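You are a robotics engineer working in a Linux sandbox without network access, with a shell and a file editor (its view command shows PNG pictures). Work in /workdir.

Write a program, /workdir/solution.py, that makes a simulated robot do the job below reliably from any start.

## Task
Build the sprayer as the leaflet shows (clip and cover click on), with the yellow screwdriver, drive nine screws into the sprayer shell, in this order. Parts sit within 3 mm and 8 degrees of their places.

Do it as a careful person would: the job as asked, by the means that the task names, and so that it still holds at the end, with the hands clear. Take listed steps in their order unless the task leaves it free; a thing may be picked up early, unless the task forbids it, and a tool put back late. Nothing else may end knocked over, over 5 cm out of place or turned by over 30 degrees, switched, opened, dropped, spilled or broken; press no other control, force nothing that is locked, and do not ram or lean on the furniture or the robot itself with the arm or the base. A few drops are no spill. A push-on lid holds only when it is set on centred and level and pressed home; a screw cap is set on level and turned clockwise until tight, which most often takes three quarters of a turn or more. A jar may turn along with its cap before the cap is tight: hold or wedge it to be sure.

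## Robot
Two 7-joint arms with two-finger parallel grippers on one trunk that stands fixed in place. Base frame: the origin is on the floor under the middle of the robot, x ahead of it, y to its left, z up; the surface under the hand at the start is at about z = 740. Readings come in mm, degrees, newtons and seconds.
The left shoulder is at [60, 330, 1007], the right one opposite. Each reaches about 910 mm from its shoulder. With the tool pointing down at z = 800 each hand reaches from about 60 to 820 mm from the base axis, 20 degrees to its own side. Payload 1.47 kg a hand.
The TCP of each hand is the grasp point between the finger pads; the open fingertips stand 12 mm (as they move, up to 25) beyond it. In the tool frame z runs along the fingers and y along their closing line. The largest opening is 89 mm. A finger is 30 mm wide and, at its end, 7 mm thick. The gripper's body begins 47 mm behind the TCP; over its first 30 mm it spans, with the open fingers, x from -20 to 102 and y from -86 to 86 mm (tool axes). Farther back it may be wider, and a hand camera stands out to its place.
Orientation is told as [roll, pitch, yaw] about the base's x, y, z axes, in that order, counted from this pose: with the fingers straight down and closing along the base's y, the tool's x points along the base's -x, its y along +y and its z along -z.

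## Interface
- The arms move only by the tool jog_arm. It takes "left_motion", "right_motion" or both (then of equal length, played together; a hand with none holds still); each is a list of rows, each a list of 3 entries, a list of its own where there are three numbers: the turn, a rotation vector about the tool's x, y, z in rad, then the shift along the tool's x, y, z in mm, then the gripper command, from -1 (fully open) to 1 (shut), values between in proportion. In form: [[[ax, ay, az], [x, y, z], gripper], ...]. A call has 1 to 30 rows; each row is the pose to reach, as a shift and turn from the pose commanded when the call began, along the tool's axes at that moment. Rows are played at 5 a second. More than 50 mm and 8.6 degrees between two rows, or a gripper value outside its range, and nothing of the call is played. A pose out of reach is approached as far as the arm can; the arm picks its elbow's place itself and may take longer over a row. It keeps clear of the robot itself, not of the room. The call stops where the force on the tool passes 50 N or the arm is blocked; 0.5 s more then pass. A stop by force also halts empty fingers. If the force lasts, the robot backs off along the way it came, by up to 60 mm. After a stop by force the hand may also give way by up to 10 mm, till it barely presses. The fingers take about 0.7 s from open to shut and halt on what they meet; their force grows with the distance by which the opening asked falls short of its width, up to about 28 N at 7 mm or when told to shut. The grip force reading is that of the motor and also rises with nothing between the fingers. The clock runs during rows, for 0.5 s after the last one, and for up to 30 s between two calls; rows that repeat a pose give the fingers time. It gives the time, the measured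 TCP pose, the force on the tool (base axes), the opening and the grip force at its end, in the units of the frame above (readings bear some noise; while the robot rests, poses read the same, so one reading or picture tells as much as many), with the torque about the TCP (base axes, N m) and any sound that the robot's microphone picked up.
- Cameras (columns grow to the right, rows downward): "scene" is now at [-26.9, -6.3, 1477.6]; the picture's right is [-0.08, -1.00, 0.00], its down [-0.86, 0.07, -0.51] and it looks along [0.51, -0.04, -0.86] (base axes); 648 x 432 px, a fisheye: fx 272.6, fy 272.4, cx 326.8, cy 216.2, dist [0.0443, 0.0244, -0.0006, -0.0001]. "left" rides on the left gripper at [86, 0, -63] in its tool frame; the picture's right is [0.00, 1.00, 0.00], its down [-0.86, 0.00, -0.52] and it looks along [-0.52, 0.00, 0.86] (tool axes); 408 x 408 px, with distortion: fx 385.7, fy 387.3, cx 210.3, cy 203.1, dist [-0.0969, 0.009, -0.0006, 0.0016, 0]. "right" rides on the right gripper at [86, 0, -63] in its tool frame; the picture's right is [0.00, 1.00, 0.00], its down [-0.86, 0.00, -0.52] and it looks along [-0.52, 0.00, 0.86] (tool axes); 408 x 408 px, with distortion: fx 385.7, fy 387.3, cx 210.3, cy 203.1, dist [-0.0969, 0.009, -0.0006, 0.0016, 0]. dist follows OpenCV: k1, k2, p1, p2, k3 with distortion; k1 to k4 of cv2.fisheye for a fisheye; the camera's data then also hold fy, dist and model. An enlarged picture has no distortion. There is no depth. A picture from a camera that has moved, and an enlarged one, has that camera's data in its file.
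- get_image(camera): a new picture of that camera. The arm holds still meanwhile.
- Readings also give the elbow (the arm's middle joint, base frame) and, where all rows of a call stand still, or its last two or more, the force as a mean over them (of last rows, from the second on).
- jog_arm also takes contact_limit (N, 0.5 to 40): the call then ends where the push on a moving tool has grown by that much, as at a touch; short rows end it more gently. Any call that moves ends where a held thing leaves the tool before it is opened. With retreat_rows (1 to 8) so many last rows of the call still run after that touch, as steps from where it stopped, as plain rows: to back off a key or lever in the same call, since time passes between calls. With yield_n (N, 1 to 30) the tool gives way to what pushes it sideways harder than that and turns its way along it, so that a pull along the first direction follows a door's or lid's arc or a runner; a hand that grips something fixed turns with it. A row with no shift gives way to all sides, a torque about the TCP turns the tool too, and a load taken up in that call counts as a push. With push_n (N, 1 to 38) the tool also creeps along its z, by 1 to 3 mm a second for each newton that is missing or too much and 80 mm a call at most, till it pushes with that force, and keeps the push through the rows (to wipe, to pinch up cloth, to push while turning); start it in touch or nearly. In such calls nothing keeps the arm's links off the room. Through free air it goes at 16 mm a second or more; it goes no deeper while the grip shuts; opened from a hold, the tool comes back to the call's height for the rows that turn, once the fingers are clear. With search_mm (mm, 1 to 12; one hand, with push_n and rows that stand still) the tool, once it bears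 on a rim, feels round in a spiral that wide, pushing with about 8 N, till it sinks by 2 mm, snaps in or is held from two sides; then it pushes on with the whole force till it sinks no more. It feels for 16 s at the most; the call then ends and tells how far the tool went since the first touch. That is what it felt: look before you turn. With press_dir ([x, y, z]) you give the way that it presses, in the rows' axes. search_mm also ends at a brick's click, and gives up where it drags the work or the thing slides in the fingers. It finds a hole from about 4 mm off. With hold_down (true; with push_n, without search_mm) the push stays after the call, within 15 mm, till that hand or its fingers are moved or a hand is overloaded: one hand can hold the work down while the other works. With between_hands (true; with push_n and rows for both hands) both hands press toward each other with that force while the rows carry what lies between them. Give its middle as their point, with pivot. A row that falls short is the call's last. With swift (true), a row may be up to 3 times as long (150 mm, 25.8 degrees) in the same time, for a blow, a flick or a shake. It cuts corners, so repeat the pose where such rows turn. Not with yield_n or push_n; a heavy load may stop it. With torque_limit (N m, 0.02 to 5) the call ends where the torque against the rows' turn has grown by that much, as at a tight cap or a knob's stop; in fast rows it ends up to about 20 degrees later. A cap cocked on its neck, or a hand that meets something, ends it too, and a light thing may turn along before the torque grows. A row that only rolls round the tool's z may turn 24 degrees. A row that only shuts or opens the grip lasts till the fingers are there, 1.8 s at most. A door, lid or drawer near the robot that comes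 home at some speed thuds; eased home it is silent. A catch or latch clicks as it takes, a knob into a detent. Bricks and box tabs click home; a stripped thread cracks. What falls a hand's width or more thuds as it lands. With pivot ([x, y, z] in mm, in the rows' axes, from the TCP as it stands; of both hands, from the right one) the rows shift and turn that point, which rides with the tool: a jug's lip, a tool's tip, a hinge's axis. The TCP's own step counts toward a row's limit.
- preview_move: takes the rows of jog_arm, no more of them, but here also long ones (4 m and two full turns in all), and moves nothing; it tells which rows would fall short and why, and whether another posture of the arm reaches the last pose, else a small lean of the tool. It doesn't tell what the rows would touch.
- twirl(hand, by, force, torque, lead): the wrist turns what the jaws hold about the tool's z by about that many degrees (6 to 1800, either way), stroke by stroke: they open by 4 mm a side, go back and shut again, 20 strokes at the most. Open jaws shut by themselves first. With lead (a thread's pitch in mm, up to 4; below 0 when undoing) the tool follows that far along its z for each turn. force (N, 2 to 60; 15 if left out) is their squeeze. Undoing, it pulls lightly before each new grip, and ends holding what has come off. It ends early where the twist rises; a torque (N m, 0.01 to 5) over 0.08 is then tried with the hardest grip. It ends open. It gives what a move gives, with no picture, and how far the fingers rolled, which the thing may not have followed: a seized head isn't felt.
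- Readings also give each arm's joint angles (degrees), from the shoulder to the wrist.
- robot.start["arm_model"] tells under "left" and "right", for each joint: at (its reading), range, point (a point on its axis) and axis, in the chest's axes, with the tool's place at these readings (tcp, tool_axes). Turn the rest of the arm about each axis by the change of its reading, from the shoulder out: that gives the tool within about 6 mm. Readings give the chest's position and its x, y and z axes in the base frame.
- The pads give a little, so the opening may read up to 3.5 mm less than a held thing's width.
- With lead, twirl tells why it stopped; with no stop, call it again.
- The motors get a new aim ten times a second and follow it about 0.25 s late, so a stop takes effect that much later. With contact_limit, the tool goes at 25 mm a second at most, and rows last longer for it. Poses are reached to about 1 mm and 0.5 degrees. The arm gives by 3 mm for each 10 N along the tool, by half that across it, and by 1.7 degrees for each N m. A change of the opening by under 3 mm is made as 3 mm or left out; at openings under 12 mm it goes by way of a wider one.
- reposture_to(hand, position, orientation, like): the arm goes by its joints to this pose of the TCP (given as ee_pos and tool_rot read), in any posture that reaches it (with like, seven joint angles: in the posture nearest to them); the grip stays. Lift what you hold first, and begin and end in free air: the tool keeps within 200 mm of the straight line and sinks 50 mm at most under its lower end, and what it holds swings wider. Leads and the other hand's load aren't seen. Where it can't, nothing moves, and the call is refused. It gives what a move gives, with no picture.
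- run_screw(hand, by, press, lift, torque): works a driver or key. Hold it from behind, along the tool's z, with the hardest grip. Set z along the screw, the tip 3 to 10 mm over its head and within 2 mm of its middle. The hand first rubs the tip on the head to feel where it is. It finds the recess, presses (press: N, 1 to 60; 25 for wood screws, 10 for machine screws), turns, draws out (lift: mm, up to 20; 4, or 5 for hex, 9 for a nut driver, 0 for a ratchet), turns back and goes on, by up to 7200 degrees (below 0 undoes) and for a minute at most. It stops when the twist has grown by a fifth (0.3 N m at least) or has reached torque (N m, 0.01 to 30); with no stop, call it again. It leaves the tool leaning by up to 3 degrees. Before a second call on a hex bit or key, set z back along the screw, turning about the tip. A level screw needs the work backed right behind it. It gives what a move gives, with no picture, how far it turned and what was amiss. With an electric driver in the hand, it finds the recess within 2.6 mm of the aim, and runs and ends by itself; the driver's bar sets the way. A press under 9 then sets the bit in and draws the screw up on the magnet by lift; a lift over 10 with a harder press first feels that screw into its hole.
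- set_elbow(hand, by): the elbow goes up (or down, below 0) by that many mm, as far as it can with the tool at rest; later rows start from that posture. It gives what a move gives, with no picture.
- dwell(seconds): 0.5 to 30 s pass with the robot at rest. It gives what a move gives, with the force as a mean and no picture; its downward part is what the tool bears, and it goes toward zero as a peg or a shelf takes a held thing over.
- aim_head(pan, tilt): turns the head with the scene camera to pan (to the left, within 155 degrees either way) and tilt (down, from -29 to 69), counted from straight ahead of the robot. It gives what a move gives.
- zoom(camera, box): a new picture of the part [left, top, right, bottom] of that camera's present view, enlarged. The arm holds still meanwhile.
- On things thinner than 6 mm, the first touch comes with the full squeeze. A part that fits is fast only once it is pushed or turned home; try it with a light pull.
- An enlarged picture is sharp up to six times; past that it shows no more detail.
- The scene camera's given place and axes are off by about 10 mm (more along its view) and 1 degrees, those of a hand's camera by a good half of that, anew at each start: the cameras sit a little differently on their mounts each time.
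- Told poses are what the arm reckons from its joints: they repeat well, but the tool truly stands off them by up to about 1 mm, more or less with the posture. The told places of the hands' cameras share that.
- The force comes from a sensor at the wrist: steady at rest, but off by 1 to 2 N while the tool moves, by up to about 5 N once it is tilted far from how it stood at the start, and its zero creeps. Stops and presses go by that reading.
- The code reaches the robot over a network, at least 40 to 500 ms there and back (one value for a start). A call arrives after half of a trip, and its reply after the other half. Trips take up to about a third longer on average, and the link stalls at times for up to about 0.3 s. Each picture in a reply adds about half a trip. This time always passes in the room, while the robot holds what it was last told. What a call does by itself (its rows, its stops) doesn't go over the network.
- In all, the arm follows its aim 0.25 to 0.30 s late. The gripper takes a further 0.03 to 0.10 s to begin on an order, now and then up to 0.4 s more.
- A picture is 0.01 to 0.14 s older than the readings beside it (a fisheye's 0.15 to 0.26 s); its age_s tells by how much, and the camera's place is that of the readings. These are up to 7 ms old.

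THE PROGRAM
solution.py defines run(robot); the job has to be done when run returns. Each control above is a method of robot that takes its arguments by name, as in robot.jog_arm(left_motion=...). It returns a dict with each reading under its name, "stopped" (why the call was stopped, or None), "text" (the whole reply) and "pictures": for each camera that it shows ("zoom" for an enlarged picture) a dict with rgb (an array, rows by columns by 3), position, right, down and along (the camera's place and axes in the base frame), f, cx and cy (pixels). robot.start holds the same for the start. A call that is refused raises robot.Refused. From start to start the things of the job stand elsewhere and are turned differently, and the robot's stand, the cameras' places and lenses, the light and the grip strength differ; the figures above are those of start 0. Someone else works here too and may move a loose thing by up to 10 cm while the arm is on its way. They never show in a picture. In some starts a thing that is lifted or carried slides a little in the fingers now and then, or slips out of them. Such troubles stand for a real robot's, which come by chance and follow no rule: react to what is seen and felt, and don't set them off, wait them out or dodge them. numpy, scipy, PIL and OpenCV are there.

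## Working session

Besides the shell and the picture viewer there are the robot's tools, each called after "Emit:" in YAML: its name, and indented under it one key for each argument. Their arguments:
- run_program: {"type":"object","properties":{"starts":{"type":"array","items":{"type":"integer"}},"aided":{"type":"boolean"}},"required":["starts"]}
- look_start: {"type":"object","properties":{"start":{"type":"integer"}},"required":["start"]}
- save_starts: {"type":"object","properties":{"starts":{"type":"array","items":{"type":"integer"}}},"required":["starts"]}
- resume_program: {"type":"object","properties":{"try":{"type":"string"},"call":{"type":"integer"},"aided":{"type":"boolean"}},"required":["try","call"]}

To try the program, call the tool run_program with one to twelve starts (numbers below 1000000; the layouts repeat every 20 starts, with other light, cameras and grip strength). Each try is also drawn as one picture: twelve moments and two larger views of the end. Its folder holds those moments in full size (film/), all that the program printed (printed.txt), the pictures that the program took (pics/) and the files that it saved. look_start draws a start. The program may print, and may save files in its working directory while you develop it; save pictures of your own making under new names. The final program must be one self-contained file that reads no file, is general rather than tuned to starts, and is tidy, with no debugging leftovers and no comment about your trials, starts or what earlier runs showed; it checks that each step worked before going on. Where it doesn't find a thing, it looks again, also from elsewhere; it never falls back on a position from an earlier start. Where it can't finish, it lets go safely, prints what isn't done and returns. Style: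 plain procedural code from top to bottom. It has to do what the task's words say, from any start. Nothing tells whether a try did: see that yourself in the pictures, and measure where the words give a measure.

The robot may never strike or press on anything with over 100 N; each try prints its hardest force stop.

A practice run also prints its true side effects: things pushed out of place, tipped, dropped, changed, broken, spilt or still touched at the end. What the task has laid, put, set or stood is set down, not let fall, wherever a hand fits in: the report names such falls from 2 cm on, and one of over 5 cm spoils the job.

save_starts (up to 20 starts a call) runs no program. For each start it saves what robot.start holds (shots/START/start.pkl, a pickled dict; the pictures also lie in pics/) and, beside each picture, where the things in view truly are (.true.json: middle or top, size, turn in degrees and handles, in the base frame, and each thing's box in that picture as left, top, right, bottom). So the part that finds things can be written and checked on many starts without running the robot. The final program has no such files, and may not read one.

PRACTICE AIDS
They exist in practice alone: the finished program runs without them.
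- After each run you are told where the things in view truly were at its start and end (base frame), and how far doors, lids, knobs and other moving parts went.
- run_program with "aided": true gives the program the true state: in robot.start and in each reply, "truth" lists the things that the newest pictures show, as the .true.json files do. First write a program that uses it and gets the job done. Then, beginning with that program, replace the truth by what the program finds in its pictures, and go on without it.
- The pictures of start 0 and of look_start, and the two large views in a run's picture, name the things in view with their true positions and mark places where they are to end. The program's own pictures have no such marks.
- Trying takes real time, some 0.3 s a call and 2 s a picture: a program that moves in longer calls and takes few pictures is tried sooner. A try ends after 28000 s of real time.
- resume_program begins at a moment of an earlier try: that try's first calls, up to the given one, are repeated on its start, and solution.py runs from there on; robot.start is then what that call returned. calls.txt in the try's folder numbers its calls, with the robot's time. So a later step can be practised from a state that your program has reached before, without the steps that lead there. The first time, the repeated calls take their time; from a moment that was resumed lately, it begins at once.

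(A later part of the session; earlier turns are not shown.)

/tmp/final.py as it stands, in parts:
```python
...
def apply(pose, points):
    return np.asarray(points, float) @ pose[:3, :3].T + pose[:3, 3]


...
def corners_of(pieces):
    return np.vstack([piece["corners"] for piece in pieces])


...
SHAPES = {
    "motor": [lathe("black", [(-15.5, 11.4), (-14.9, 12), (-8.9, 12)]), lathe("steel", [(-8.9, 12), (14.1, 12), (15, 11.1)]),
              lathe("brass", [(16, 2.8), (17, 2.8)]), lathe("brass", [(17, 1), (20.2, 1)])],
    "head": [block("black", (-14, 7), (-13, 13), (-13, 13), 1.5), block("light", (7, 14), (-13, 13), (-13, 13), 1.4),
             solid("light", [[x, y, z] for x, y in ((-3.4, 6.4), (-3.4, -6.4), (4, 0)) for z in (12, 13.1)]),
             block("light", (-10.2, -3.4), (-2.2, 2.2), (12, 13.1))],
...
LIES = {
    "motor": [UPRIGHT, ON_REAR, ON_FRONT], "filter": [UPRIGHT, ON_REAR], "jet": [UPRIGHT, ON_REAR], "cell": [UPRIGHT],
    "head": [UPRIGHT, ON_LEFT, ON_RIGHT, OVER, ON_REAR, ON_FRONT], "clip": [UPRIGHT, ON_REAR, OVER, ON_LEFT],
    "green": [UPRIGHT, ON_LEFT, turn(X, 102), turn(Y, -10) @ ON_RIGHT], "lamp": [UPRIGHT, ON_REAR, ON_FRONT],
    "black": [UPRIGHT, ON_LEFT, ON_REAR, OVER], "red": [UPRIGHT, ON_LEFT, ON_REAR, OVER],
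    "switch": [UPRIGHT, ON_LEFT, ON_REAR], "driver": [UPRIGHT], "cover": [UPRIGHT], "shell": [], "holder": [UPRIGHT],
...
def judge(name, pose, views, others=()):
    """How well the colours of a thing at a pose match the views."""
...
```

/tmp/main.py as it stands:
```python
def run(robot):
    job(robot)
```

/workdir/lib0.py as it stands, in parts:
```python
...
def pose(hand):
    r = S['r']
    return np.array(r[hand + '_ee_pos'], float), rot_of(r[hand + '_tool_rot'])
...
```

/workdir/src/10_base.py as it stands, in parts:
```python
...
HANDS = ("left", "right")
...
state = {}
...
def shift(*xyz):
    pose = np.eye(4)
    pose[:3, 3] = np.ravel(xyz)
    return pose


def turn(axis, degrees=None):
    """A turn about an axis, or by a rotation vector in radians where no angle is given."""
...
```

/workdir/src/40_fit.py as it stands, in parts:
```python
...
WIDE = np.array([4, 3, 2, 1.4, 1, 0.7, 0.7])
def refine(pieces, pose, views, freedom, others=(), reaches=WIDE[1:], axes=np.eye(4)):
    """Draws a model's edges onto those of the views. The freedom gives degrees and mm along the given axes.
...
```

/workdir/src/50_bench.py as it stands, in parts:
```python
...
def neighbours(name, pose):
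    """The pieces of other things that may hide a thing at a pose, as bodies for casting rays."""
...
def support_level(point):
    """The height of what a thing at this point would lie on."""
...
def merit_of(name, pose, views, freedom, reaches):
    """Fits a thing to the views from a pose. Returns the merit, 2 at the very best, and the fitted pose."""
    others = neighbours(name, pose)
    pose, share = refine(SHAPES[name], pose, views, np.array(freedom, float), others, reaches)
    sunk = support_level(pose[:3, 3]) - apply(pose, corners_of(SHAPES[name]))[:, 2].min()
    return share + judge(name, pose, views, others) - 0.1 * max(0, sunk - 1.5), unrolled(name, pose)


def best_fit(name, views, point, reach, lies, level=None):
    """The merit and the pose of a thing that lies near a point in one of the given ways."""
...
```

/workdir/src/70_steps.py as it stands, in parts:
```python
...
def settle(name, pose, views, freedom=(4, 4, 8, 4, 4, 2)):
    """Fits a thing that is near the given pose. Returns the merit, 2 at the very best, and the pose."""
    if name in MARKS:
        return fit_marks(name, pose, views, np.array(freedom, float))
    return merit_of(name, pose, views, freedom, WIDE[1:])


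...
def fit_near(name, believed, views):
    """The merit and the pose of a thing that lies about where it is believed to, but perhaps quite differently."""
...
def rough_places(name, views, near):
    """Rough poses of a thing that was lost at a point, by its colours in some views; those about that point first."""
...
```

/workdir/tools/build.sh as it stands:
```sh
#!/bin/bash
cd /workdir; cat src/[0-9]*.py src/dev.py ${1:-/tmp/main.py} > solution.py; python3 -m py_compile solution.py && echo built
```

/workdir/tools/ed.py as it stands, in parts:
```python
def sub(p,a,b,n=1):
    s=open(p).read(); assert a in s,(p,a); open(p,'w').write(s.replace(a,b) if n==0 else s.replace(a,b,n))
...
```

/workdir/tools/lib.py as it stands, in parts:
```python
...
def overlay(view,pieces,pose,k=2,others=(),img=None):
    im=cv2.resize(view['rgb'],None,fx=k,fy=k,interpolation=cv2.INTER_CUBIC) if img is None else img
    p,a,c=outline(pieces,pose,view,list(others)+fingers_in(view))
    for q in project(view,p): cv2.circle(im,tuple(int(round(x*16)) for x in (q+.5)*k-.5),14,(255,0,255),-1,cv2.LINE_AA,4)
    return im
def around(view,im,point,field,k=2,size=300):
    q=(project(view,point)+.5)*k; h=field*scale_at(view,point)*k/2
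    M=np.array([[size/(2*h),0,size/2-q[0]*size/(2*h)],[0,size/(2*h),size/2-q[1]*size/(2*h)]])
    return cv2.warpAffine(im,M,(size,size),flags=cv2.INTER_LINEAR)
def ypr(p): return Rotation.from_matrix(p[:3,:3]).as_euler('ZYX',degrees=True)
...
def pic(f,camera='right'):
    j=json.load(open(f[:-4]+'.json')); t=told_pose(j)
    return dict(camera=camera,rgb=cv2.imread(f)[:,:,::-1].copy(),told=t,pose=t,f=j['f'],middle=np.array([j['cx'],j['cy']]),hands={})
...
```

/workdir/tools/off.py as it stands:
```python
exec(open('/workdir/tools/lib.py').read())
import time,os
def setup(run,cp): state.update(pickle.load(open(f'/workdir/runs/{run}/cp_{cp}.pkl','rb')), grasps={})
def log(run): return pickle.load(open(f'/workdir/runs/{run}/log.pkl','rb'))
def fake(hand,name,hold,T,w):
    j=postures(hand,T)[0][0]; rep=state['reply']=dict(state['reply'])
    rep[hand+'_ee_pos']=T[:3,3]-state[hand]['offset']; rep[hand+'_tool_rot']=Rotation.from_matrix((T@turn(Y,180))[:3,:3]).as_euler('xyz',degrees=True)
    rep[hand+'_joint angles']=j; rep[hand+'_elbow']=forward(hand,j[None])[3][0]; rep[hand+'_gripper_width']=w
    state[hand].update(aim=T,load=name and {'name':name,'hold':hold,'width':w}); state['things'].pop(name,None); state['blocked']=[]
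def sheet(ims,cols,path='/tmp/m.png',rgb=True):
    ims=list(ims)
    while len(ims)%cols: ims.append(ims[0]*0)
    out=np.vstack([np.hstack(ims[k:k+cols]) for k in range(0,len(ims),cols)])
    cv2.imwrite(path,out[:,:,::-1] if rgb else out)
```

View /tmp/m.png

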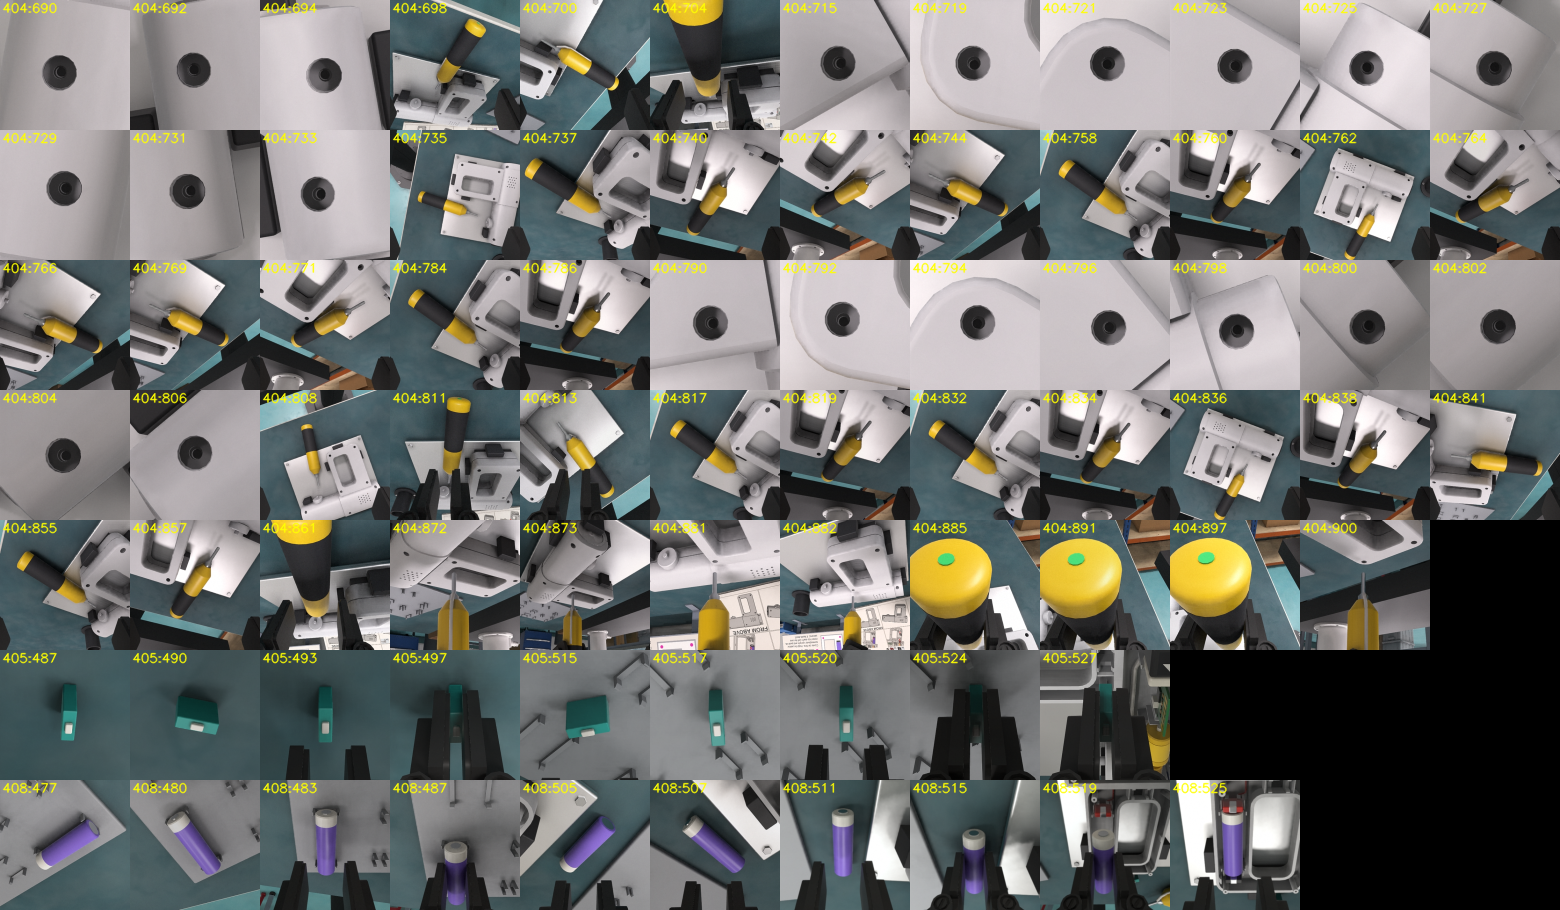

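```bash
cd /workdir; tools/build.sh /tmp/main.py
```

```text
built
```

Emit:
run_program:
  starts: [404]

```text
start 404: the program ran to its end; ended at 1331 s after 828 calls; force stops 0; side effects: none; picture: runs/055_start404/film.png
truly, at the start (base frame, mm): pump motor middle [595.0, 175.0, 760.0], turned -102.0 degrees; pump head middle [402.0, 109.0, 759.0], turned 88.0 degrees; green circuit board middle [559.0, 43.0, 763.0], turned -105.0 degrees; line filter middle [530.0, 191.0, 758.0], turned -102.0 degrees; brass jet middle [512.0, 123.0, 755.0], turned 75.0 degrees; blue lamp board middle [495.0, 56.0, 761.0], turned -105.0 degrees; red contact middle [472.0, 159.0, 762.0], turned -105.0 degrees; black contact middle [424.0, 172.0, 762.0], turned -105.0 degrees; sprayer cell middle [461.0, 220.0, 757.0], turned -105.0 degrees; orange motor clip middle [360.0, -56.0, 746.0], turned -6.0 degrees; sprayer cover middle [461.0, -555.0, 753.0], turned -119.0 degrees; yellow screwdriver middle [369.0, -208.0, 763.0], turned -99.0 degrees; sprayer shell middle [503.0, -200.0, 771.0], turned -90.0 degrees; grey parts board middle [503.0, 128.0, 749.0], turned -105.0 degrees
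truly, at the end (base frame, mm): pump motor middle [562.0, -123.0, 778.0], turned -67.0 degrees; pump head middle [563.0, -158.0, 778.0], turned -90.0 degrees; green circuit board middle [561.0, -197.0, 777.0], turned -90.0 degrees; line filter middle [563.0, -238.0, 778.0], turned -68.0 degrees; brass jet middle [563.0, -283.0, 778.0], turned 0.0 degrees; blue lamp board middle [563.0, -290.0, 781.0], turned -90.0 degrees; red contact middle [508.0, -125.0, 777.0], turned -90.0 degrees; black contact middle [437.0, -125.0, 777.0], turned -90.0 degrees; sprayer cell middle [473.0, -125.0, 780.0], turned -90.0 degrees; sprayer cover middle [503.0, -200.0, 791.0], turned -90.0 degrees; yellow screwdriver middle [368.0, -208.0, 763.0], turned -99.0 degrees; sprayer shell middle [503.0, -200.0, 771.0], turned -90.0 degrees
```

```bash
cd /workdir; grep -n "driver\|TROUBLE\|balance\|tumbled" runs/055_start404/out.txt | cut -c1-220 | head -40; sed -n '680,716p' runs/054_start404/calls.txt | grep -v zoom | tr '\n' ';'
```

```text
2:balance scene [0.96, 0.93, 0.87]
3:balance left [0.88, 0.9, 0.88]
6:balance right [0.93, 0.97, 0.95]
9:found driver 1.25 [372.08, -209.14, 758.36]
10:found driver -0.21 [824.46, 283.73, 757.04]
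11:found driver -0.04 [553.11, 185.1, 757.01]
12:found driver -0.16 [939.92, 189.8, 757.49]
344:   tumbled 1.59 against 1.59
345:inspect driver left 1.59 [369.2, -208.45, 762.96] [-8.81, -4.01, 0.0] moved [5.48, 0.65] ground [0.0, 0.0] 
346: plan driver left 0.83 80 [-24.96, 0.0, 10.63] [0.42, 0.0, -0.91] [369.2, -208.45, 762.96]
359:   watch driver 0.82 slid 3.66 [-2.24, -0.18, -3.28] [0.12, -1.18, 0.33]  [523.77, -191.39, 903.46] [523.75, -189.3, 902.79]
360:   glance driver moved 5.58 share 0.96 None [0.22, -0.32, 0.56] w 33.9
366:   glance driver moved 1.06 share 0.99 0.96 [0.04, -0.05, 0.42] w 33.9
371:   glance driver moved 2.65 share 0.95 0.99 [-0.62, -0.39, -0.37] w 33.9
378:   watch driver 0.77 slid 0.31 [-0.04, -0.21, 0.15] [0.07, -0.22, -0.09]  [422.72, -117.81, 903.83] [422.94, -118.32, 903.73]
379:   glance driver moved 4.38 share 0.97 0.95 [-0.04, -0.17, 0.58] w 33.9
384:   glance driver moved 0.8 share 0.95 0.97 [0.17, -0.14, -0.08] w 33.9
390:   glance driver moved 6.46 share 0.95 0.95 [-2.37, 0.27, 0.74] w 33.5
397:   watch driver 0.81 slid 2.26 [-2.05, 0.13, 0.93] [-0.37, 0.2, -0.34]  [542.73, -100.36, 905.06] [543.37, -100.18, 902.8]
398:   glance driver moved 6.87 share 0.94 0.95 [-0.05, 0.35, 0.57] w 33.5
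404:   glance driver moved 0.97 share 0.94 0.94 [0.04, 0.23, 0.0] w 33.5
410:   glance driver moved 0.87 share 0.95 0.94 [-0.11, 0.04, -0.18] w 33.5
416:   glance driver moved 4.84 share 0.96 0.95 [-0.67, 0.79, 1.04] w 33.5
426:   watch driver 0.73 slid 0.61 [0.35, -0.01, -0.47] [0.44, 0.15, -0.21]  [585.54, -298.17, 905.14] [585.65, -297.66, 905.66]
427:   glance driver moved 9.36 share 0.96 0.96 [0.53, 0.67, 0.82] w 33.5
433:   glance driver moved 1.05 share 0.97 0.96 [-0.34, 0.28, 0.16] w 33.5
440:   glance driver moved 18.7 share 0.97 0.97 [0.87, 0.4, 0.62] w 33.5
446:   watch driver 0.74 slid 4.2 [-1.88, 0.68, -5.03] [-1.04, -4.43, 0.23]  [368.96, -208.14, 803.02] [369.12, -207.65, 801.36]
447:   glance driver moved 3.03 share 0.97 0.97 [0.18, 0.2, -0.84] w 33.5
450:   placed driver 0 -0.0 [-0.48, -0.34, 0.02]
469:   tumbled 1.6 against 1.59
470:inspect driver left 1.59 [368.54, -208.26, 762.84] [-8.98, -3.82, 0.0] moved [0.69, 0.26] ground [0.0, 0.0] 
680 1067.0 s jog_arm;682 1069.8 s jog_arm;684 1072.5 s jog_arm;686 1076.3 s jog_arm;688 1103.1 s jog_arm;690 1107.0 s jog_arm;692 1137.0 s jog_arm;703 1143.5 s jog_arm;705 1147.5 s jog_arm;707 1174.6 s jog_arm;709 1177.2 s jog_arm;711 1181.2 s jog_arm;713 1209.5 s jog_arm;715 1213.4 s jog_arm;
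```

```bash
cd /workdir; cat runs/054_start404/pics/737_zoom.json; sed -n 361,402p src/10_base.py; cat > /tmp/a.py <<'E'
exec(open('/workdir/tools/off.py').read())
setup('055_start404','screws')
home=state['things'].pop('driver')
def view(k,cam):
    v=pic('/workdir/runs/054_start404/pics/%d_zoom.png'%k,cam)
    v['pose']=shift(state[cam]['offset'])@v['told']@state[cam]['error']; v['rgb']=np.clip(v['rgb']*state[cam]['gains'],0,255).astype(np.uint8); return v
start=shift(372,-208,763)@turn(Z,-9)@turn(Y,-4)
for pair in ((698,700),(737,740),(742,744),(758,760),(764,766),(811,813),(855,857)):
  for cam in HANDS:
    V=[view(k,cam) for k in pair]
    m,p=settle('driver',start,V,(10,10,15,15,15,5))
    m,p=fit_near('driver',p,V) if m>0.8 else (m,p)
    print(pair,cam,round(m,2),p[:3,3],ypr(p),'judge',judge('driver',p,V,neighbours('driver',p)),[v['told'][:3,3].round() for v in V])
E
python /tmp/a.py
```

```text
{"position": [338.7, -92.1, 934.2], "right": [0.8666, 0.499, 0.0008], "down": [0.3633, -0.6319, 0.6846], "along": [0.3421, -0.593, -0.7289], "f": 363.1, "cx": 211.5, "cy": 202.6, "age_s": 0.042}def told_pose(picture):
    left, _, right = np.linalg.svd(np.array([picture["right"], picture["down"], picture["along"]]).T)
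    pose = shift(picture["position"])
    pose[:3, :3] = left @ right
    return pose


def camera_pose(camera):
    if camera == "scene":
        return state["scene"]["told"] @ state["scene"]["error"]
    return tool(camera) @ state[camera]["mount"] @ state[camera]["error"]


def pixel_in_frame(camera, point):
    """Where a point lies in a camera's plain picture, and the pixels per mm there."""
    lens = state[camera]["lens"]
    local = apply(inverse(camera_pose(camera)), point)
    radius = np.hypot(*local[:2]) / max(local[2], 1e-6)
    if lens["model"] == "fisheye":
        angle = np.arctan(radius)
        bent = angle * (1 + lens["dist"][0] * angle ** 2 + lens["dist"][1] * angle ** 4)
    else:
        bent = radius * (1 + lens["dist"][0] * min(radius, 1) ** 2)
    pixel = [lens["cx"], lens["cy"]] + lens["f"] * bent * local[:2] / max(np.hypot(*local[:2]), 1e-6)
    return pixel, lens["f"] / np.linalg.norm(local)


def look(camera, point, field):
    """An enlarged picture about a point, some field mm wide."""
    pixel, scale = pixel_in_frame(camera, point)
    size = np.array(state[camera]["lens"]["rgb"].shape[1::-1])
    half = min(scale * field, size[1]) / 2
    middle = np.clip(pixel, half, size - half)
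    picture = call("zoom", camera=camera, box=[*(middle - half).tolist(), *(middle + half).tolist()])["pictures"]["zoom"]
    told = shift(state[camera]["offset"]) @ told_pose(picture)
    rgb = np.clip(np.asarray(picture["rgb"]) * state[camera]["gains"], 0, 255).astype(np.uint8)
    return {"camera": camera, "rgb": rgb, "told": told, "pose": told @ state[camera]["error"],
            "f": picture["f"], "middle": np.array([picture["cx"], picture["cy"]]),
            "hands": {h: (tool(h), float(reading(h, "gripper_width"))) for h in HANDS}}


def project(view, points):
   tumbled 1.63 against 1.63
(698, 700) left 1.63 [ 369.24 -208.37  763.02] [-8.82 -4.1  -0.  ] judge 0.83746994 [array([ 214., -266.,  939.]), array([ 436., -318.,  971.])]
(698, 700) right 0.63 [ 374.83 -205.85  756.43] [-7.79 -4.15  0.  ] judge 0.69506127 [array([ 214., -266.,  939.]), array([ 436., -318.,  971.])]
(737, 740) left -0.22 [ 371.92 -207.51  765.58] [-8.12 -6.02 -0.  ] judge -0.27933973 [array([339., -92., 934.]), array([ 542., -194.,  965.])]
(737, 740) right -0.19 [ 372.36 -206.8   763.26] [-8.85 -3.25 -0.  ] judge -0.25146574 [array([339., -92., 934.]), array([ 542., -194.,  965.])]
(742, 744) left -0.09 [ 370.18 -207.66  761.96] [-9.27 -3.77 -0.  ] judge -0.15625522 [array([ 532., -128.,  946.]), array([ 486., -382.,  946.])]
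(742, 744) right -0.12 [ 372.86 -208.28  763.61] [-8.81 -4.11  0.  ] judge -0.18311098 [array([ 532., -128.,  946.]), array([ 486., -382.,  946.])]
(758, 760) left -0.26 [ 371.82 -207.91  761.15] [-9.02 -0.95  0.  ] judge -0.32004955 [array([ 344., -124.,  973.]), array([ 565., -180.,  942.])]
(758, 760) right -0.23 [ 373.34 -208.51  761.33] [-9.5  -3.96  0.  ] judge -0.25893807 [array([ 344., -124.,  973.]), array([ 565., -180.,  942.])]
(764, 766) left -0.03 [ 371.17 -206.34  762.38] [-8.16 -3.89  0.  ] judge -0.10600634 [array([ 546., -132.,  933.]), array([ 500., -385.,  934.])]
(764, 766) right -0.06 [ 371.89 -208.37  763.14] [-8.67 -4.26 -0.  ] judge -0.13179283 [array([ 546., -132.,  933.]), array([ 500., -385.,  934.])]
(811, 813) left -0.27 [ 371.46 -207.69  762.55] [-9.6  -5.69  0.  ] judge -0.21141817 [array([ 254., -236.,  933.]), array([ 474., -280.,  989.])]
(811, 813) right -0.14 [ 374.11 -207.36  764.14] [-8.93 -1.56 -0.  ] judge -0.2529879 [array([ 254., -236.,  933.]), array([ 474., -280.,  989.])]
(855, 857) left -0.24 [ 371.86 -207.81  763.49] [-7.75 -4.4   0.  ] judge -0.28775895 [array([322., -90., 942.]), array([ 526., -194.,  973.])]
(855, 857) right -0.18 [ 371.25 -207.17  763.05] [-8.42 -3.96  0.  ] judge -0.24768063 [array([322., -90., 942.]), array([ 526., -194.,  973.])]
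```

```bash
cd /workdir; sed -i '/^for pair in/,$d' /tmp/a.py; cp /tmp/a.py /tmp/h.py; cat >> /tmp/a.py <<'E'
V={k:view(k,'left') for k in (735,737,740,742,744,758,760,762)}
sheet([v['rgb'] for v in V.values()],4)
for k in (735,762):
    print(k,[p[:3,3].round() for p in rough_places('driver',[V[k]],np.array([400,-200,790.]))])
for pair in ((737,740),(742,744),(758,760),(764,766),(811,813),(855,857)):
  for cam in HANDS:
    W=[view(k,cam) for k in pair]
    t=time.time(); m,p=best_fit('driver',W,np.array([400,-240,760.]),45,LIES['driver'])
    m2,p2=settle('driver',p,W,(10,10,15,15,15,5))
    print(pair,cam,round(m,2),p[:3,3],ypr(p),'then',round(m2,2),p2[:3,3],ypr(p2),round(time.time()-t,1))
E
python /tmp/a.py
```

```text
  spots driver left [[425.67, -241.48, 754.15]] near [400.0, -200.0, 790.0]
735 [array([ 426., -241.,  754.])]
  spots driver left [[411.94, -242.68, 754.15]] near [400.0, -200.0, 790.0]
762 [array([ 412., -243.,  754.])]
(737, 740) left 0.85 [ 407.36 -241.88  763.52] [-16.89   3.44   0.  ] then 0.84 [ 406.78 -241.14  763.88] [-17.33   4.27   0.  ] 1.4
(737, 740) right 1.06 [ 404.13 -233.64  766.34] [-7.63 -5.75  0.  ] then 1.05 [ 404.19 -233.48  766.42] [-7.48 -5.88  0.  ] 1.4
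(742, 744) left 0.95 [ 398.29 -243.5   765.21] [-13.62  -0.68  -0.  ] then 0.94 [ 398.75 -243.35  765.88] [-13.16  -0.47   0.  ] 1.2
(742, 744) right 0.89 [ 401.06 -234.22  764.79] [-14.2    2.09   0.  ] then 0.9 [ 401.27 -234.23  764.85] [-13.63   1.38   0.  ] 1.3
(758, 760) left 0.8 [ 407.98 -236.6   767.93] [-14.72  -3.5   -0.  ] then 0.85 [ 408.24 -236.21  769.28] [-12.97  -3.94   0.  ] 1.5
(758, 760) right 0.92 [ 403.95 -233.77  766.25] [-8.01 -5.9   0.  ] then 1.08 [ 403.96 -233.57  766.13] [-7.49 -5.83  0.  ] 1.4
(764, 766) left 0.74 [ 394.75 -244.36  763.14] [-16.98  -0.55   0.  ] then 0.76 [ 395.4  -244.19  763.95] [-16.44  -0.82  -0.  ] 1.0
(764, 766) right 0.83 [ 400.69 -234.48  764.83] [-15.3   2.8  -0. ] then 0.84 [ 400.46 -234.45  764.65] [-15.26   2.7    0.  ] 1.2
(811, 813) left 0.45 [ 404.92 -229.04  766.19] [-4.27 -6.08  0.  ] then 0.71 [ 404.56 -232.56  766.69] [-6.68 -6.48  0.  ] 1.3
(811, 813) right 0.35 [ 401.4  -233.33  762.52] [-3.83 -3.27  0.  ] then 0.28 [ 402.25 -233.42  764.41] [-4.33 -5.22 -0.  ] 1.2
(855, 857) left 0.86 [ 407.62 -240.4   764.06] [-17.14   4.56  -0.  ] then 0.84 [ 407.53 -240.24  764.22] [-17.52   4.99   0.  ] 1.4
(855, 857) right 1.09 [ 404.4  -233.35  766.5 ] [-7.71 -5.98  0.  ] then 1.11 [ 404.47 -233.21  766.56] [-7.49 -5.92 -0.  ] 1.5
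```

View /tmp/m.png

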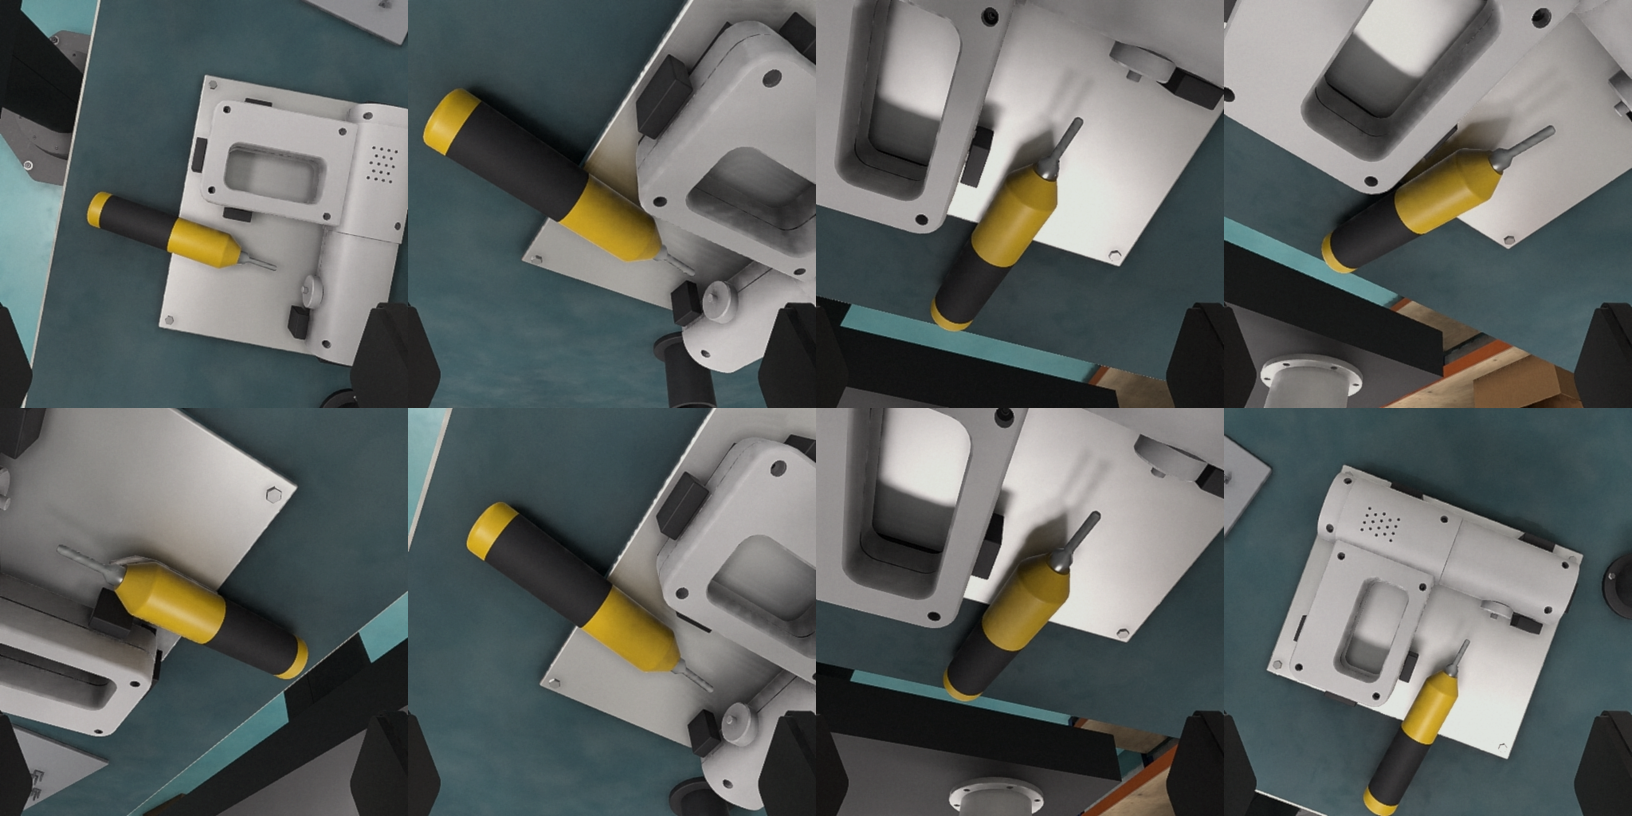

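```bash
cd /workdir; cp /tmp/h.py /tmp/a.py; cat >> /tmp/a.py <<'E'
ims=[]
for pair,cam in (((737,740),'right'),((742,744),'right'),((698,700),'left')):
    W=[view(k,cam) for k in pair]
    p=shift(404,-233.5,766)@turn(Z,-7.5)@turn(Y,-5.9) if pair[0]>700 else start
    m,p=settle('driver',p,W,(10,10,15,15,15,5))
    o=neighbours('driver',p)
    print(pair,m,p[:3,3],ypr(p),[ (round(judge('driver',p,[w],o),2), round(refine(SHAPES['driver'],p,[w],np.full(6,.01),o,WIDE[-1:])[1],2)) for w in W])
    ims+=[around(w,overlay(w,SHAPES['driver'],p,2,o),p[:3,3],220,2,520) for w in W]
sheet(ims,3)
E
python /tmp/a.py
```

```text
(737, 740) 1.043954816116762 [ 404.2  -233.48  766.42] [-7.48 -5.88  0.  ] [(np.float32(0.86), np.float64(0.62)), (np.float32(0.77), np.float64(0.65))]
(742, 744) 0.985606929188859 [ 404.1  -233.39  766.24] [-7.49 -5.94  0.  ] [(np.float32(0.79), np.float64(0.69)), (np.float32(0.85), np.float64(0.5))]
(698, 700) 1.6292079534835207 [ 369.24 -208.36  763.03] [-8.82 -4.1   0.  ] [(np.float32(0.87), np.float64(0.72)), (np.float32(0.8), np.float64(0.84))]
```

View /tmp/m.png

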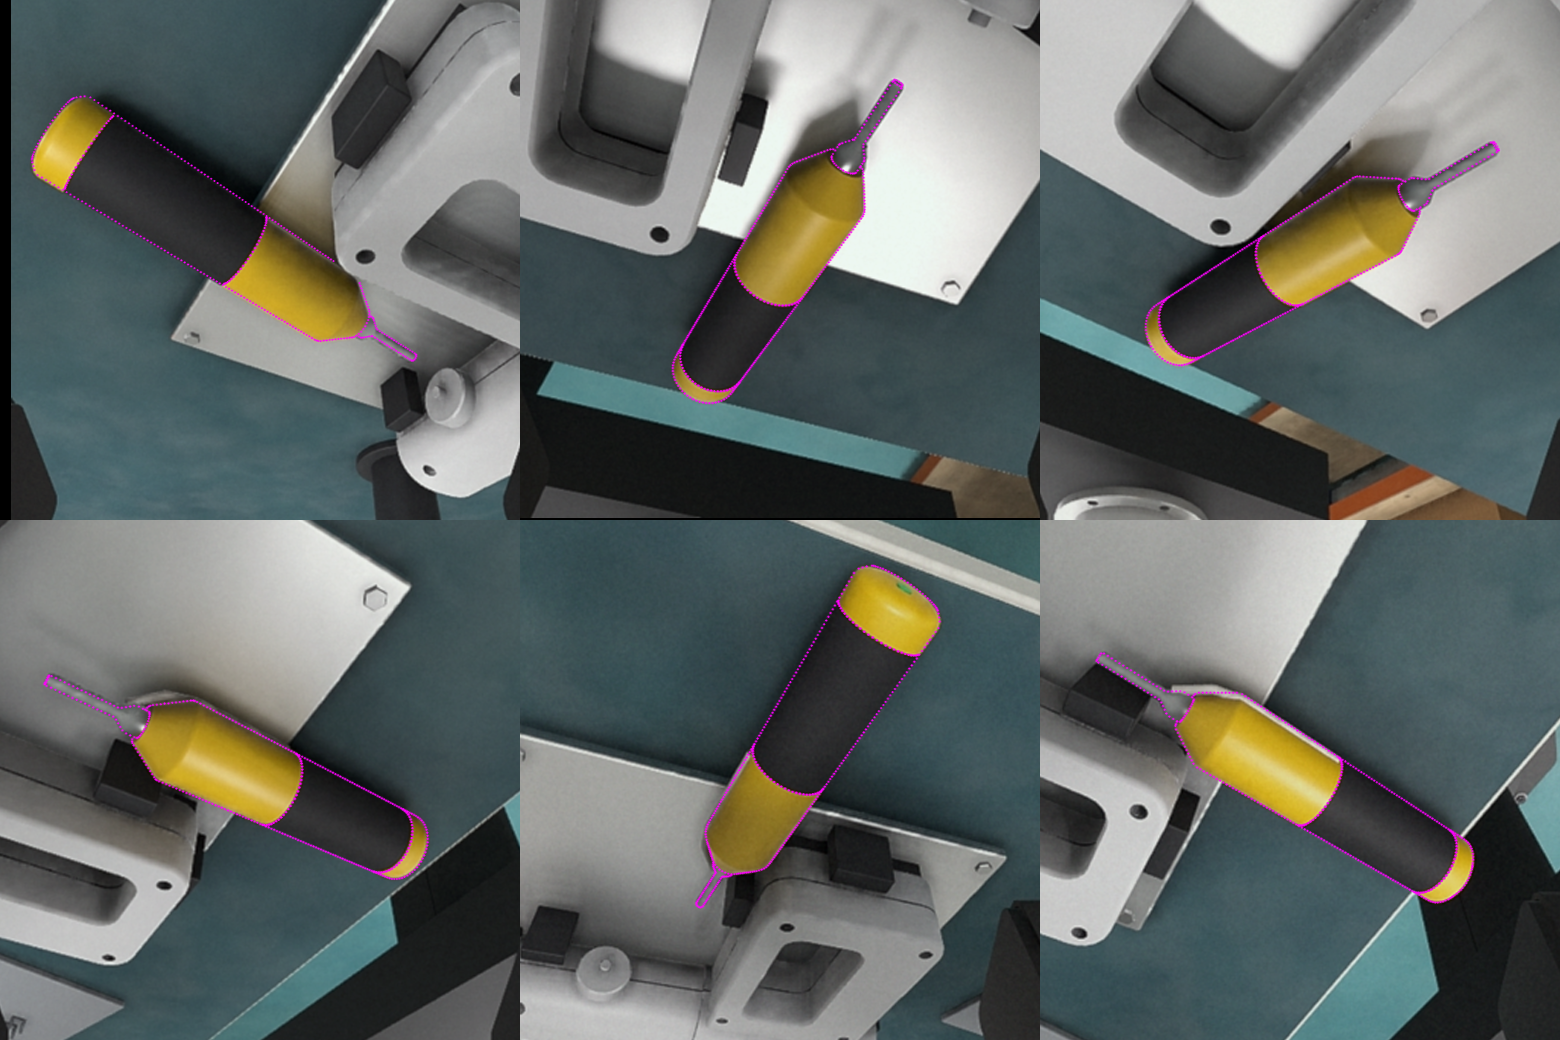

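```bash
cd /workdir; cat > /tmp/e.py <<'E'
exec(open('/workdir/tools/ed.py').read())
sub('src/50_bench.py','''    sunk = support_level(pose[:3, 3]) - apply(pose, corners_of(SHAPES[name]))[:, 2].min()
''','''    lowest = min(apply(pose, corners_of(SHAPES[name])), key=lambda corner: corner[2])
    sunk = min(support_level(pose[:3, 3]), support_level(lowest)) - lowest[2]
''')
E
python /tmp/e.py; cp /tmp/h.py /tmp/a.py; cat >> /tmp/a.py <<'E'
for pair,cam,b in (((737,740),'right',(426,-241,754)),((742,744),'right',(426,-241,754)),((758,760),'right',(412,-243,754)),((764,766),'right',(412,-243,754))):
    W=[view(k,cam) for k in pair]; t=time.time()
    m,p=fit_near('driver',shift(b),W)
    print(pair,m,p[:3,3],ypr(p),time.time()-t)
E
python /tmp/a.py; cat src/60_plan.py
```

```text
   tumbled 1.47 against 1.02
(737, 740) 1.4166762946980016 [ 404.19 -233.5   766.42] [-7.51 -5.87 -0.  ] 22.15020179748535
   tumbled 1.43 against 0.78
(742, 744) 1.37766351515057 [ 404.09 -233.43  766.12] [-7.52 -5.96  0.  ] 23.56357502937317
   tumbled 1.51 against 1.2
(758, 760) 1.4563955967458224 [ 403.96 -233.57  766.13] [-7.48 -5.83 -0.  ] 22.562716960906982
   tumbled 1.39 against 0.89
(764, 766) 1.342491947109202 [ 404.23 -233.54  766.5 ] [-7.47 -6.05  0.  ] 23.60274887084961


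# ---------------------------------------------------------------- choosing a grasp

def contact_map(pieces, axis, width):
    """Points of a thing's middle plane where both pads would touch it, and where something stands out between them."""
    size = np.abs(corners_of(pieces)).max() + 2
    line = np.arange(-size, size, 0.7)
    first, second = np.eye(3)[axis == 0]
    points = (line[:, None, None] * first + line[None, :, None] * second).reshape(-1, 3)
    half = np.array([1e4 * (1 - cast([(pieces, np.eye(4))], side * 1e4 * axis, points - side * 1e4 * axis)[0]) for side in (-1, 1)])
    return points[(np.abs(half - width / 2) < 0.01 * width + 0.02).all(0)], points[(half > width / 2 + 1.2).any(0)], 0.7 ** 2


def grasps_of(name):
    """For each closing axis the frames of the fingertips, in the thing's axes, that hold it, and the cost of each."""
    if name in state["grasps"]:
        return state["grasps"][name]
    families, (pieces, middle) = [], HANDLES.get(name, (SHAPES[name], np.zeros(3)))
    sideways, depths = (a.ravel() for a in np.meshgrid(np.arange(-12, 13, 3.0), np.arange(-14, 24, 1.0)))
    for axis, width in GRIPS[name]:
        by_edges = name in SLABS and width > 5
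        touch, bulge, area = contact_map(SLABS[name] if by_edges else pieces, axis, width)
        frames, costs, ways = [], [], []
        for angle in range(0, 360, 5):
            along = apply(turn(axis, angle), np.roll(axis, 1))
            frame = np.eye(4)
            frame[:3, :3] = np.array([np.cross(axis, along), axis, along]).T
            (x, z), (bulge_x, bulge_z) = ((p @ frame[:3, 0] - sideways[:, None], p @ along - depths[:, None]) for p in (touch, bulge))
            padded = (np.abs(x) < 14.5) & (z < -1.5) & (z > -38) & (np.abs(x) + z < 11.5)
            held = padded.sum(1) * area
            worth = held / (held + 0.4 * min(len(touch) * area, 150))
            lever = np.abs((padded * x).sum(1) / np.maximum(padded.sum(1), 1) + sideways)
            good = (worth > 0.2) & ~((np.abs(bulge_x) < 15.5) & (bulge_z < 0.7)).any(1)
            for half in (0, 180):
                some = np.tile(frame @ turn(Z, half), (good.sum(), 1, 1))
                some[:, :3, 3] = middle + sideways[good, None] * frame[:3, 0] + depths[good, None] * along
                frames.append(some)
                costs.append((4 * (1 - worth) + lever / 15 + np.abs(sideways) / 25 + 2 * by_edges)[good])
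                ways.append(np.full(good.sum(), 2 * angle + half // 180))
        families.append({"width": width, "frames": np.vstack(frames), "costs": np.hstack(costs), "ways": np.hstack(ways)})
    state["grasps"] = {name: families}
    return families


def opened(width, margin):
    return max(width + 2 * margin, 13)


def finger_costs(name, pose, family, seating):
    """The cost of each grasp of a thing at a pose for want of room, and by how much it must be let go too high."""
    tips = pose @ family["frames"]
    lean = np.degrees(np.arccos(np.clip(-tips[:, 2, 2], -1, 1)))
    usable = (lean < 66) & (np.abs(tips[:, 2, 1]) < 0.7)
    chart = heights(pose[:3, 3], 75, 0.5, [name])
    points = finger_points(family["width"], opened(family["width"], 2.5 if seating else 3.5))
    tight, roomy = np.full((2, len(tips)), -99.0)
    tight[usable] = clearance(widened(chart, 1), tips[usable], points) - 0.6
    allowance = 3 if seating and name in ROLL_AXES else 0
    usable &= tight >= -allowance
    roomy[usable] = clearance(widened(chart, 2), tips[usable], points) - 1.6
    drop = np.clip(-tight, 0, allowance)
    return np.where(usable, (lean / 60) ** 2 + lean / 150 + 2 * np.abs(tips[:, 2, 1]) + 0.3 * drop + 0.5 * ramp(roomy, 0, -2), np.inf), drop


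def shortlist(family, costs):
    """The cheapest grasp for each way of pointing the hand."""
    order = np.argsort(costs)[:np.isfinite(costs).sum()]
    return order[np.unique(family["ways"][order], return_index=True)[1]]


def reach_costs(hand, poses):
    """The cost of poses for an arm, which must also get a little way above them."""
    if not len(poses):
        return np.zeros(0)
    ease = postures(hand, np.vstack([poses, raised(poses, 70)]))[1].reshape(2, -1).min(0)
    return np.where(ease > 0, (1 - ease) ** 2, np.inf)


def holds_for(name, stations, memory):
    """The grasps that leave the fingers room at each (pose, seating) station of a thing, with their costs."""
    options = []
    for index, family in enumerate(grasps_of(name)):
        costs = family["costs"]
        for pose, seating in stations:
            key = (pose.tobytes(), seating, index)
            if key not in memory:
                memory[key] = finger_costs(name, pose, family, seating)
            costs, drop = costs + memory[key][0], memory[key][1]
        for k in shortlist(family, costs):
            hold = family["frames"][k] @ shift(0, 0, -tip_reach(family["width"]))
            options.append({"cost": costs[k], "hold": hold, "width": family["width"], "drop": drop[k], "goal": pose})
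    return options


def room_costs(name, poses):
    """The cost of poses at which the gripper's body comes close to another thing, or at which it has met one before."""
    room = headroom(poses, body_points(max(width for _, width in GRIPS[name]) + 10), [name])
    costs = np.where(room > (-9 if name == "driver" else -1.5), np.interp(room, [-9, 0, 3], [3, 1, 0]), np.inf)
    for pose in state["blocked"]:
        costs += 2 * (np.linalg.norm((poses - pose)[:, :3] * [40, 40, 40, 1], axis=(1, 2)) < 12)
    return costs


def cheapest(name, options, start, goal=None):
    """The best of the options that an arm can reach at both ends, with that arm; None where there is none."""
    best = None
    if options:
        holds = np.array([option["hold"] for option in options])
        goals = np.array([option["goal"] if goal is None else goal for option in options])
        basis = [option["cost"] for option in options] + room_costs(name, start @ holds) + room_costs(name, goals @ holds)
        for hand in HANDS:
            costs = basis.copy()
            for poses in (start @ holds, goals @ holds):
                near = np.isfinite(costs)
                costs[near] += reach_costs(hand, poses[near])
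            k = costs.argmin()
            if costs[k] < (np.inf if best is None else best["cost"]):
                best = dict(options[k], cost=costs[k], hand=hand, goal=goals[k])
    return best


def free_spots(name, count):
    """Places on the bare bench with much room about them that both arms reach well."""
    cells = map_cells()
    clear = (state["bare"] > 0) & (height_at(heights(np.array([600, 0]), 800, MAP_CELL, [name]), cells) == TABLE)
    room = cv2.distanceTransform(clear.astype(np.uint8), cv2.DIST_L2, 5) * MAP_CELL
    far = np.max([np.linalg.norm(cells - state["arm_model"][hand]["point"][0][:2], axis=-1) for hand in HANDS], axis=0)
    merit = np.where(room > span(name) / 2 + 12, np.minimum(room, 50) - 0.25 * np.maximum(far - 600, 0) - 0.01 * far, -np.inf)
    spots = []
    while len(spots) < count and np.isfinite(merit.max()):
        spots.append(cells[np.unravel_index(merit.argmax(), merit.shape)])
        merit[np.linalg.norm(cells - spots[-1], axis=-1) < 120] = -np.inf
    return spots


def seats_of(name):
    seat = state["things"]["nest"] if name == "shell" else state["things"]["shell"] @ shift(SEATS[name])
    return [seat, seat @ turn(Z, 180)] if name in REVERSIBLE and name not in state["cradled"] else [seat]


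def is_at(name, seat, pose):
    distance, angle = gap(seat, pose)
    return distance < 2.5 and angle < min(7, 380 / span(name))


def in_seat(name):
    return name in state["things"] and any(is_at(name, seat, state["things"][name]) for seat in seats_of(name))


def into_seat(name, start, memory):
    return [option for seat in seats_of(name) for option in holds_for(name, [(start, False), (seat, True)], memory)]


def stops_for(name):
    """Yields groups of poses, alike but for their yaw, in which a thing can be left to be grasped anew."""
    if name in SLABS and "board" in state["things"]:
        for lie in (UPRIGHT, ON_REAR, ON_FRONT) if name == "green" else (UPRIGHT, ON_LEFT, ON_RIGHT):
            spot = apply(state["things"]["board"], CRADLES[name])
            yield [resting(name, state["things"]["board"] @ turn(Z, yaw) @ lie, spot, TABLE + 8) for yaw in (0, 180)]
    for spot in free_spots(name, 4):
        for lie in LIES[name][name in SLABS:]:
            yield [resting(name, turn(Z, yaw) @ lie, spot, TABLE) for yaw in range(0, 360, 30)]


def relay(name, start, memory):
    """The best carry to a stop from which a thing gets into its seat, or at least lies better."""
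    best = None
    for count, stops in enumerate(stops_for(name)):
        if count >= len(LIES[name]) and best is not None and best["cost"] < 14:
            break
        there, onward = holds_for(name, [(start, False), (stops[0], True)], memory), into_seat(name, stops[0], memory)
        for stop in stops:
            first = cheapest(name, there, start, stop) if max(gap(start, stop)) > 25 else None
            if first is not None:
                second = cheapest(name, onward, stop)
                cost = first["cost"] + (second["cost"] if second else 20 - 3 * stop[2, 2] + 9 * (stop[2, :3] @ start[2, :3] > 0.9))
                if best is None or cost < best["cost"]:
                    best = dict(first, cost=cost)
    return best


def plan(name):
    """The next carry of a part: into its seat, or where that can't be done well, to a stop on the bench; or None."""
    start, memory = state["things"][name], {}
    direct = cheapest(name, into_seat(name, start, memory), start)
    if direct is None or direct["cost"] > 6 and name not in state["cradled"]:
        detour = relay(name, start, memory)
        if detour is not None and (direct is None or detour["cost"] < direct["cost"] + 2):
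            return dict(detour, final=False)
    if direct is None: say("TROUBLE no plan for", name)
    return direct and dict(direct, final=True)


def over_well(well, yaw, above):
    """The pose of the driver upright with its nose so far above the mouth of a well."""
    return shift(apply(state["things"]["cover"], WELLS[well]) + [0, 0, NOSE + above]) @ turn(Z, yaw) @ turn(Y, 90)


def driver_hold(along, lean, depth):
    """A hold on the driver's side near its waist, leaning towards the nose, with the hand's camera towards the rear end."""
    return shift(HANDLES["driver"][1] + along * X) @ turn(Y, 180 - lean) @ shift(0, 0, depth - tip_reach(34))


def upright_cost(hand, hold):
    """The cost for an arm of getting the driver upright into all wells, and the best yaw for that."""
    yaws = range(0, 360, 10)
    poses = np.array([over_well(well, yaw, above) @ hold for yaw in yaws for well, above in ((0, -8), (3, -8), (7, -8), (8, -8), (4, 30))])
    ease = postures(hand, poses)[1]
    costs = np.where((ease > 0.1) & (headroom(poses, body_points(34), ["driver"]) > 5), 3 * (1 - ease) ** 2, np.inf)
    costs = costs.reshape(len(yaws), -1).max(1)
    return costs.min(), yaws[costs.argmin()]


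def driver_grasps(start, goal, reach):
    """The best side grasps on the driver within reach of its centre of weight. It is round, so the hand may roll about it."""
    grid = np.array(np.meshgrid(np.arange(-reach, reach + 1, 6.0), range(-10, 26, 5), [6, 9, 13], np.arange(-21, 22, 3.5))).reshape(4, -1).T
    holds, rolls = np.array([driver_hold(*row[:3]) for row in grid]), np.array([turn(X, roll) for roll in grid[:, 3]])
    costs = np.abs(grid - [0, 20, 13, 0]) @ [0.12, 0.01, 0.08, 0.03]
    for pose in (start, goal):
        chart = widened(heights(pose[:3, 3], 130, 0.5, ["driver"]), 1.5)
        costs[clearance(chart, pose @ rolls @ holds @ shift(0, 0, tip_reach(34)), finger_points(34, 41)) < 1] = np.inf
        free = np.isfinite(costs)
        costs[free] += room_costs("driver", (pose @ rolls @ holds)[free]) if free.any() else 0
    return [{"cost": costs[k], "hold": holds[k], "lean": grid[k, 1], "start": start @ rolls[k], "goal": goal @ rolls[k],
             "width": 34, "sag": abs(grid[k, 0])} for k in np.argsort(costs)[:min(np.isfinite(costs).sum(), 400)]]


def driver_carry(start, goal, upright):
    """A grasp with which an arm gets the driver to a goal, and before that upright into every well if that is asked; or None."""
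    options, best = driver_grasps(start, goal, 12 if upright else 42), None
    for hand in HANDS if options else ():
        by_lean = {lean: upright_cost(hand, driver_hold(0, lean, 10))[0] if upright else 0 for lean in {each["lean"] for each in options}}
        costs = [each["cost"] + by_lean[each["lean"]] for each in options] + sum(
            reach_costs(hand, np.array([each[end] @ each["hold"] for each in options])) for end in ("start", "goal")) / 2
        for k in np.argsort(costs)[:min(np.isfinite(costs).sum(), 5)]:
            cost, yaw = upright_cost(hand, options[k]["hold"]) if upright else (0, None)
            cost += costs[k] - by_lean[options[k]["lean"]]
            if cost < (np.inf if best is None else best["cost"]):
                best = dict(options[k], cost=cost, hand=hand, yaw=yaw)
    return best


def plan_driver(home, upright):
    """The next carry of the driver: by way of the wells if asked, and home if it can be; or else to a stop on the bench."""
    start = state["things"]["driver"]
    carry = driver_carry(start, home, upright) or upright and driver_carry(start, start, True)
    if carry:
        return carry
    take_stock()
    for spot in free_spots("driver", 2):
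        for yaw in heading(start[:3, 0]) + np.array([0, 45, -45, 90, -90, 135, -135, 180]):
            stop = resting("driver", turn(Z, yaw), spot, TABLE)
            carry = driver_carry(stop, stop if upright else home, upright) and driver_carry(start, stop, False)
            if carry:
                return carry
    raise Trouble("there is no way to grasp the driver")
```

```bash
cd /workdir; tools/build.sh /tmp/main.py
```

```text
built
```

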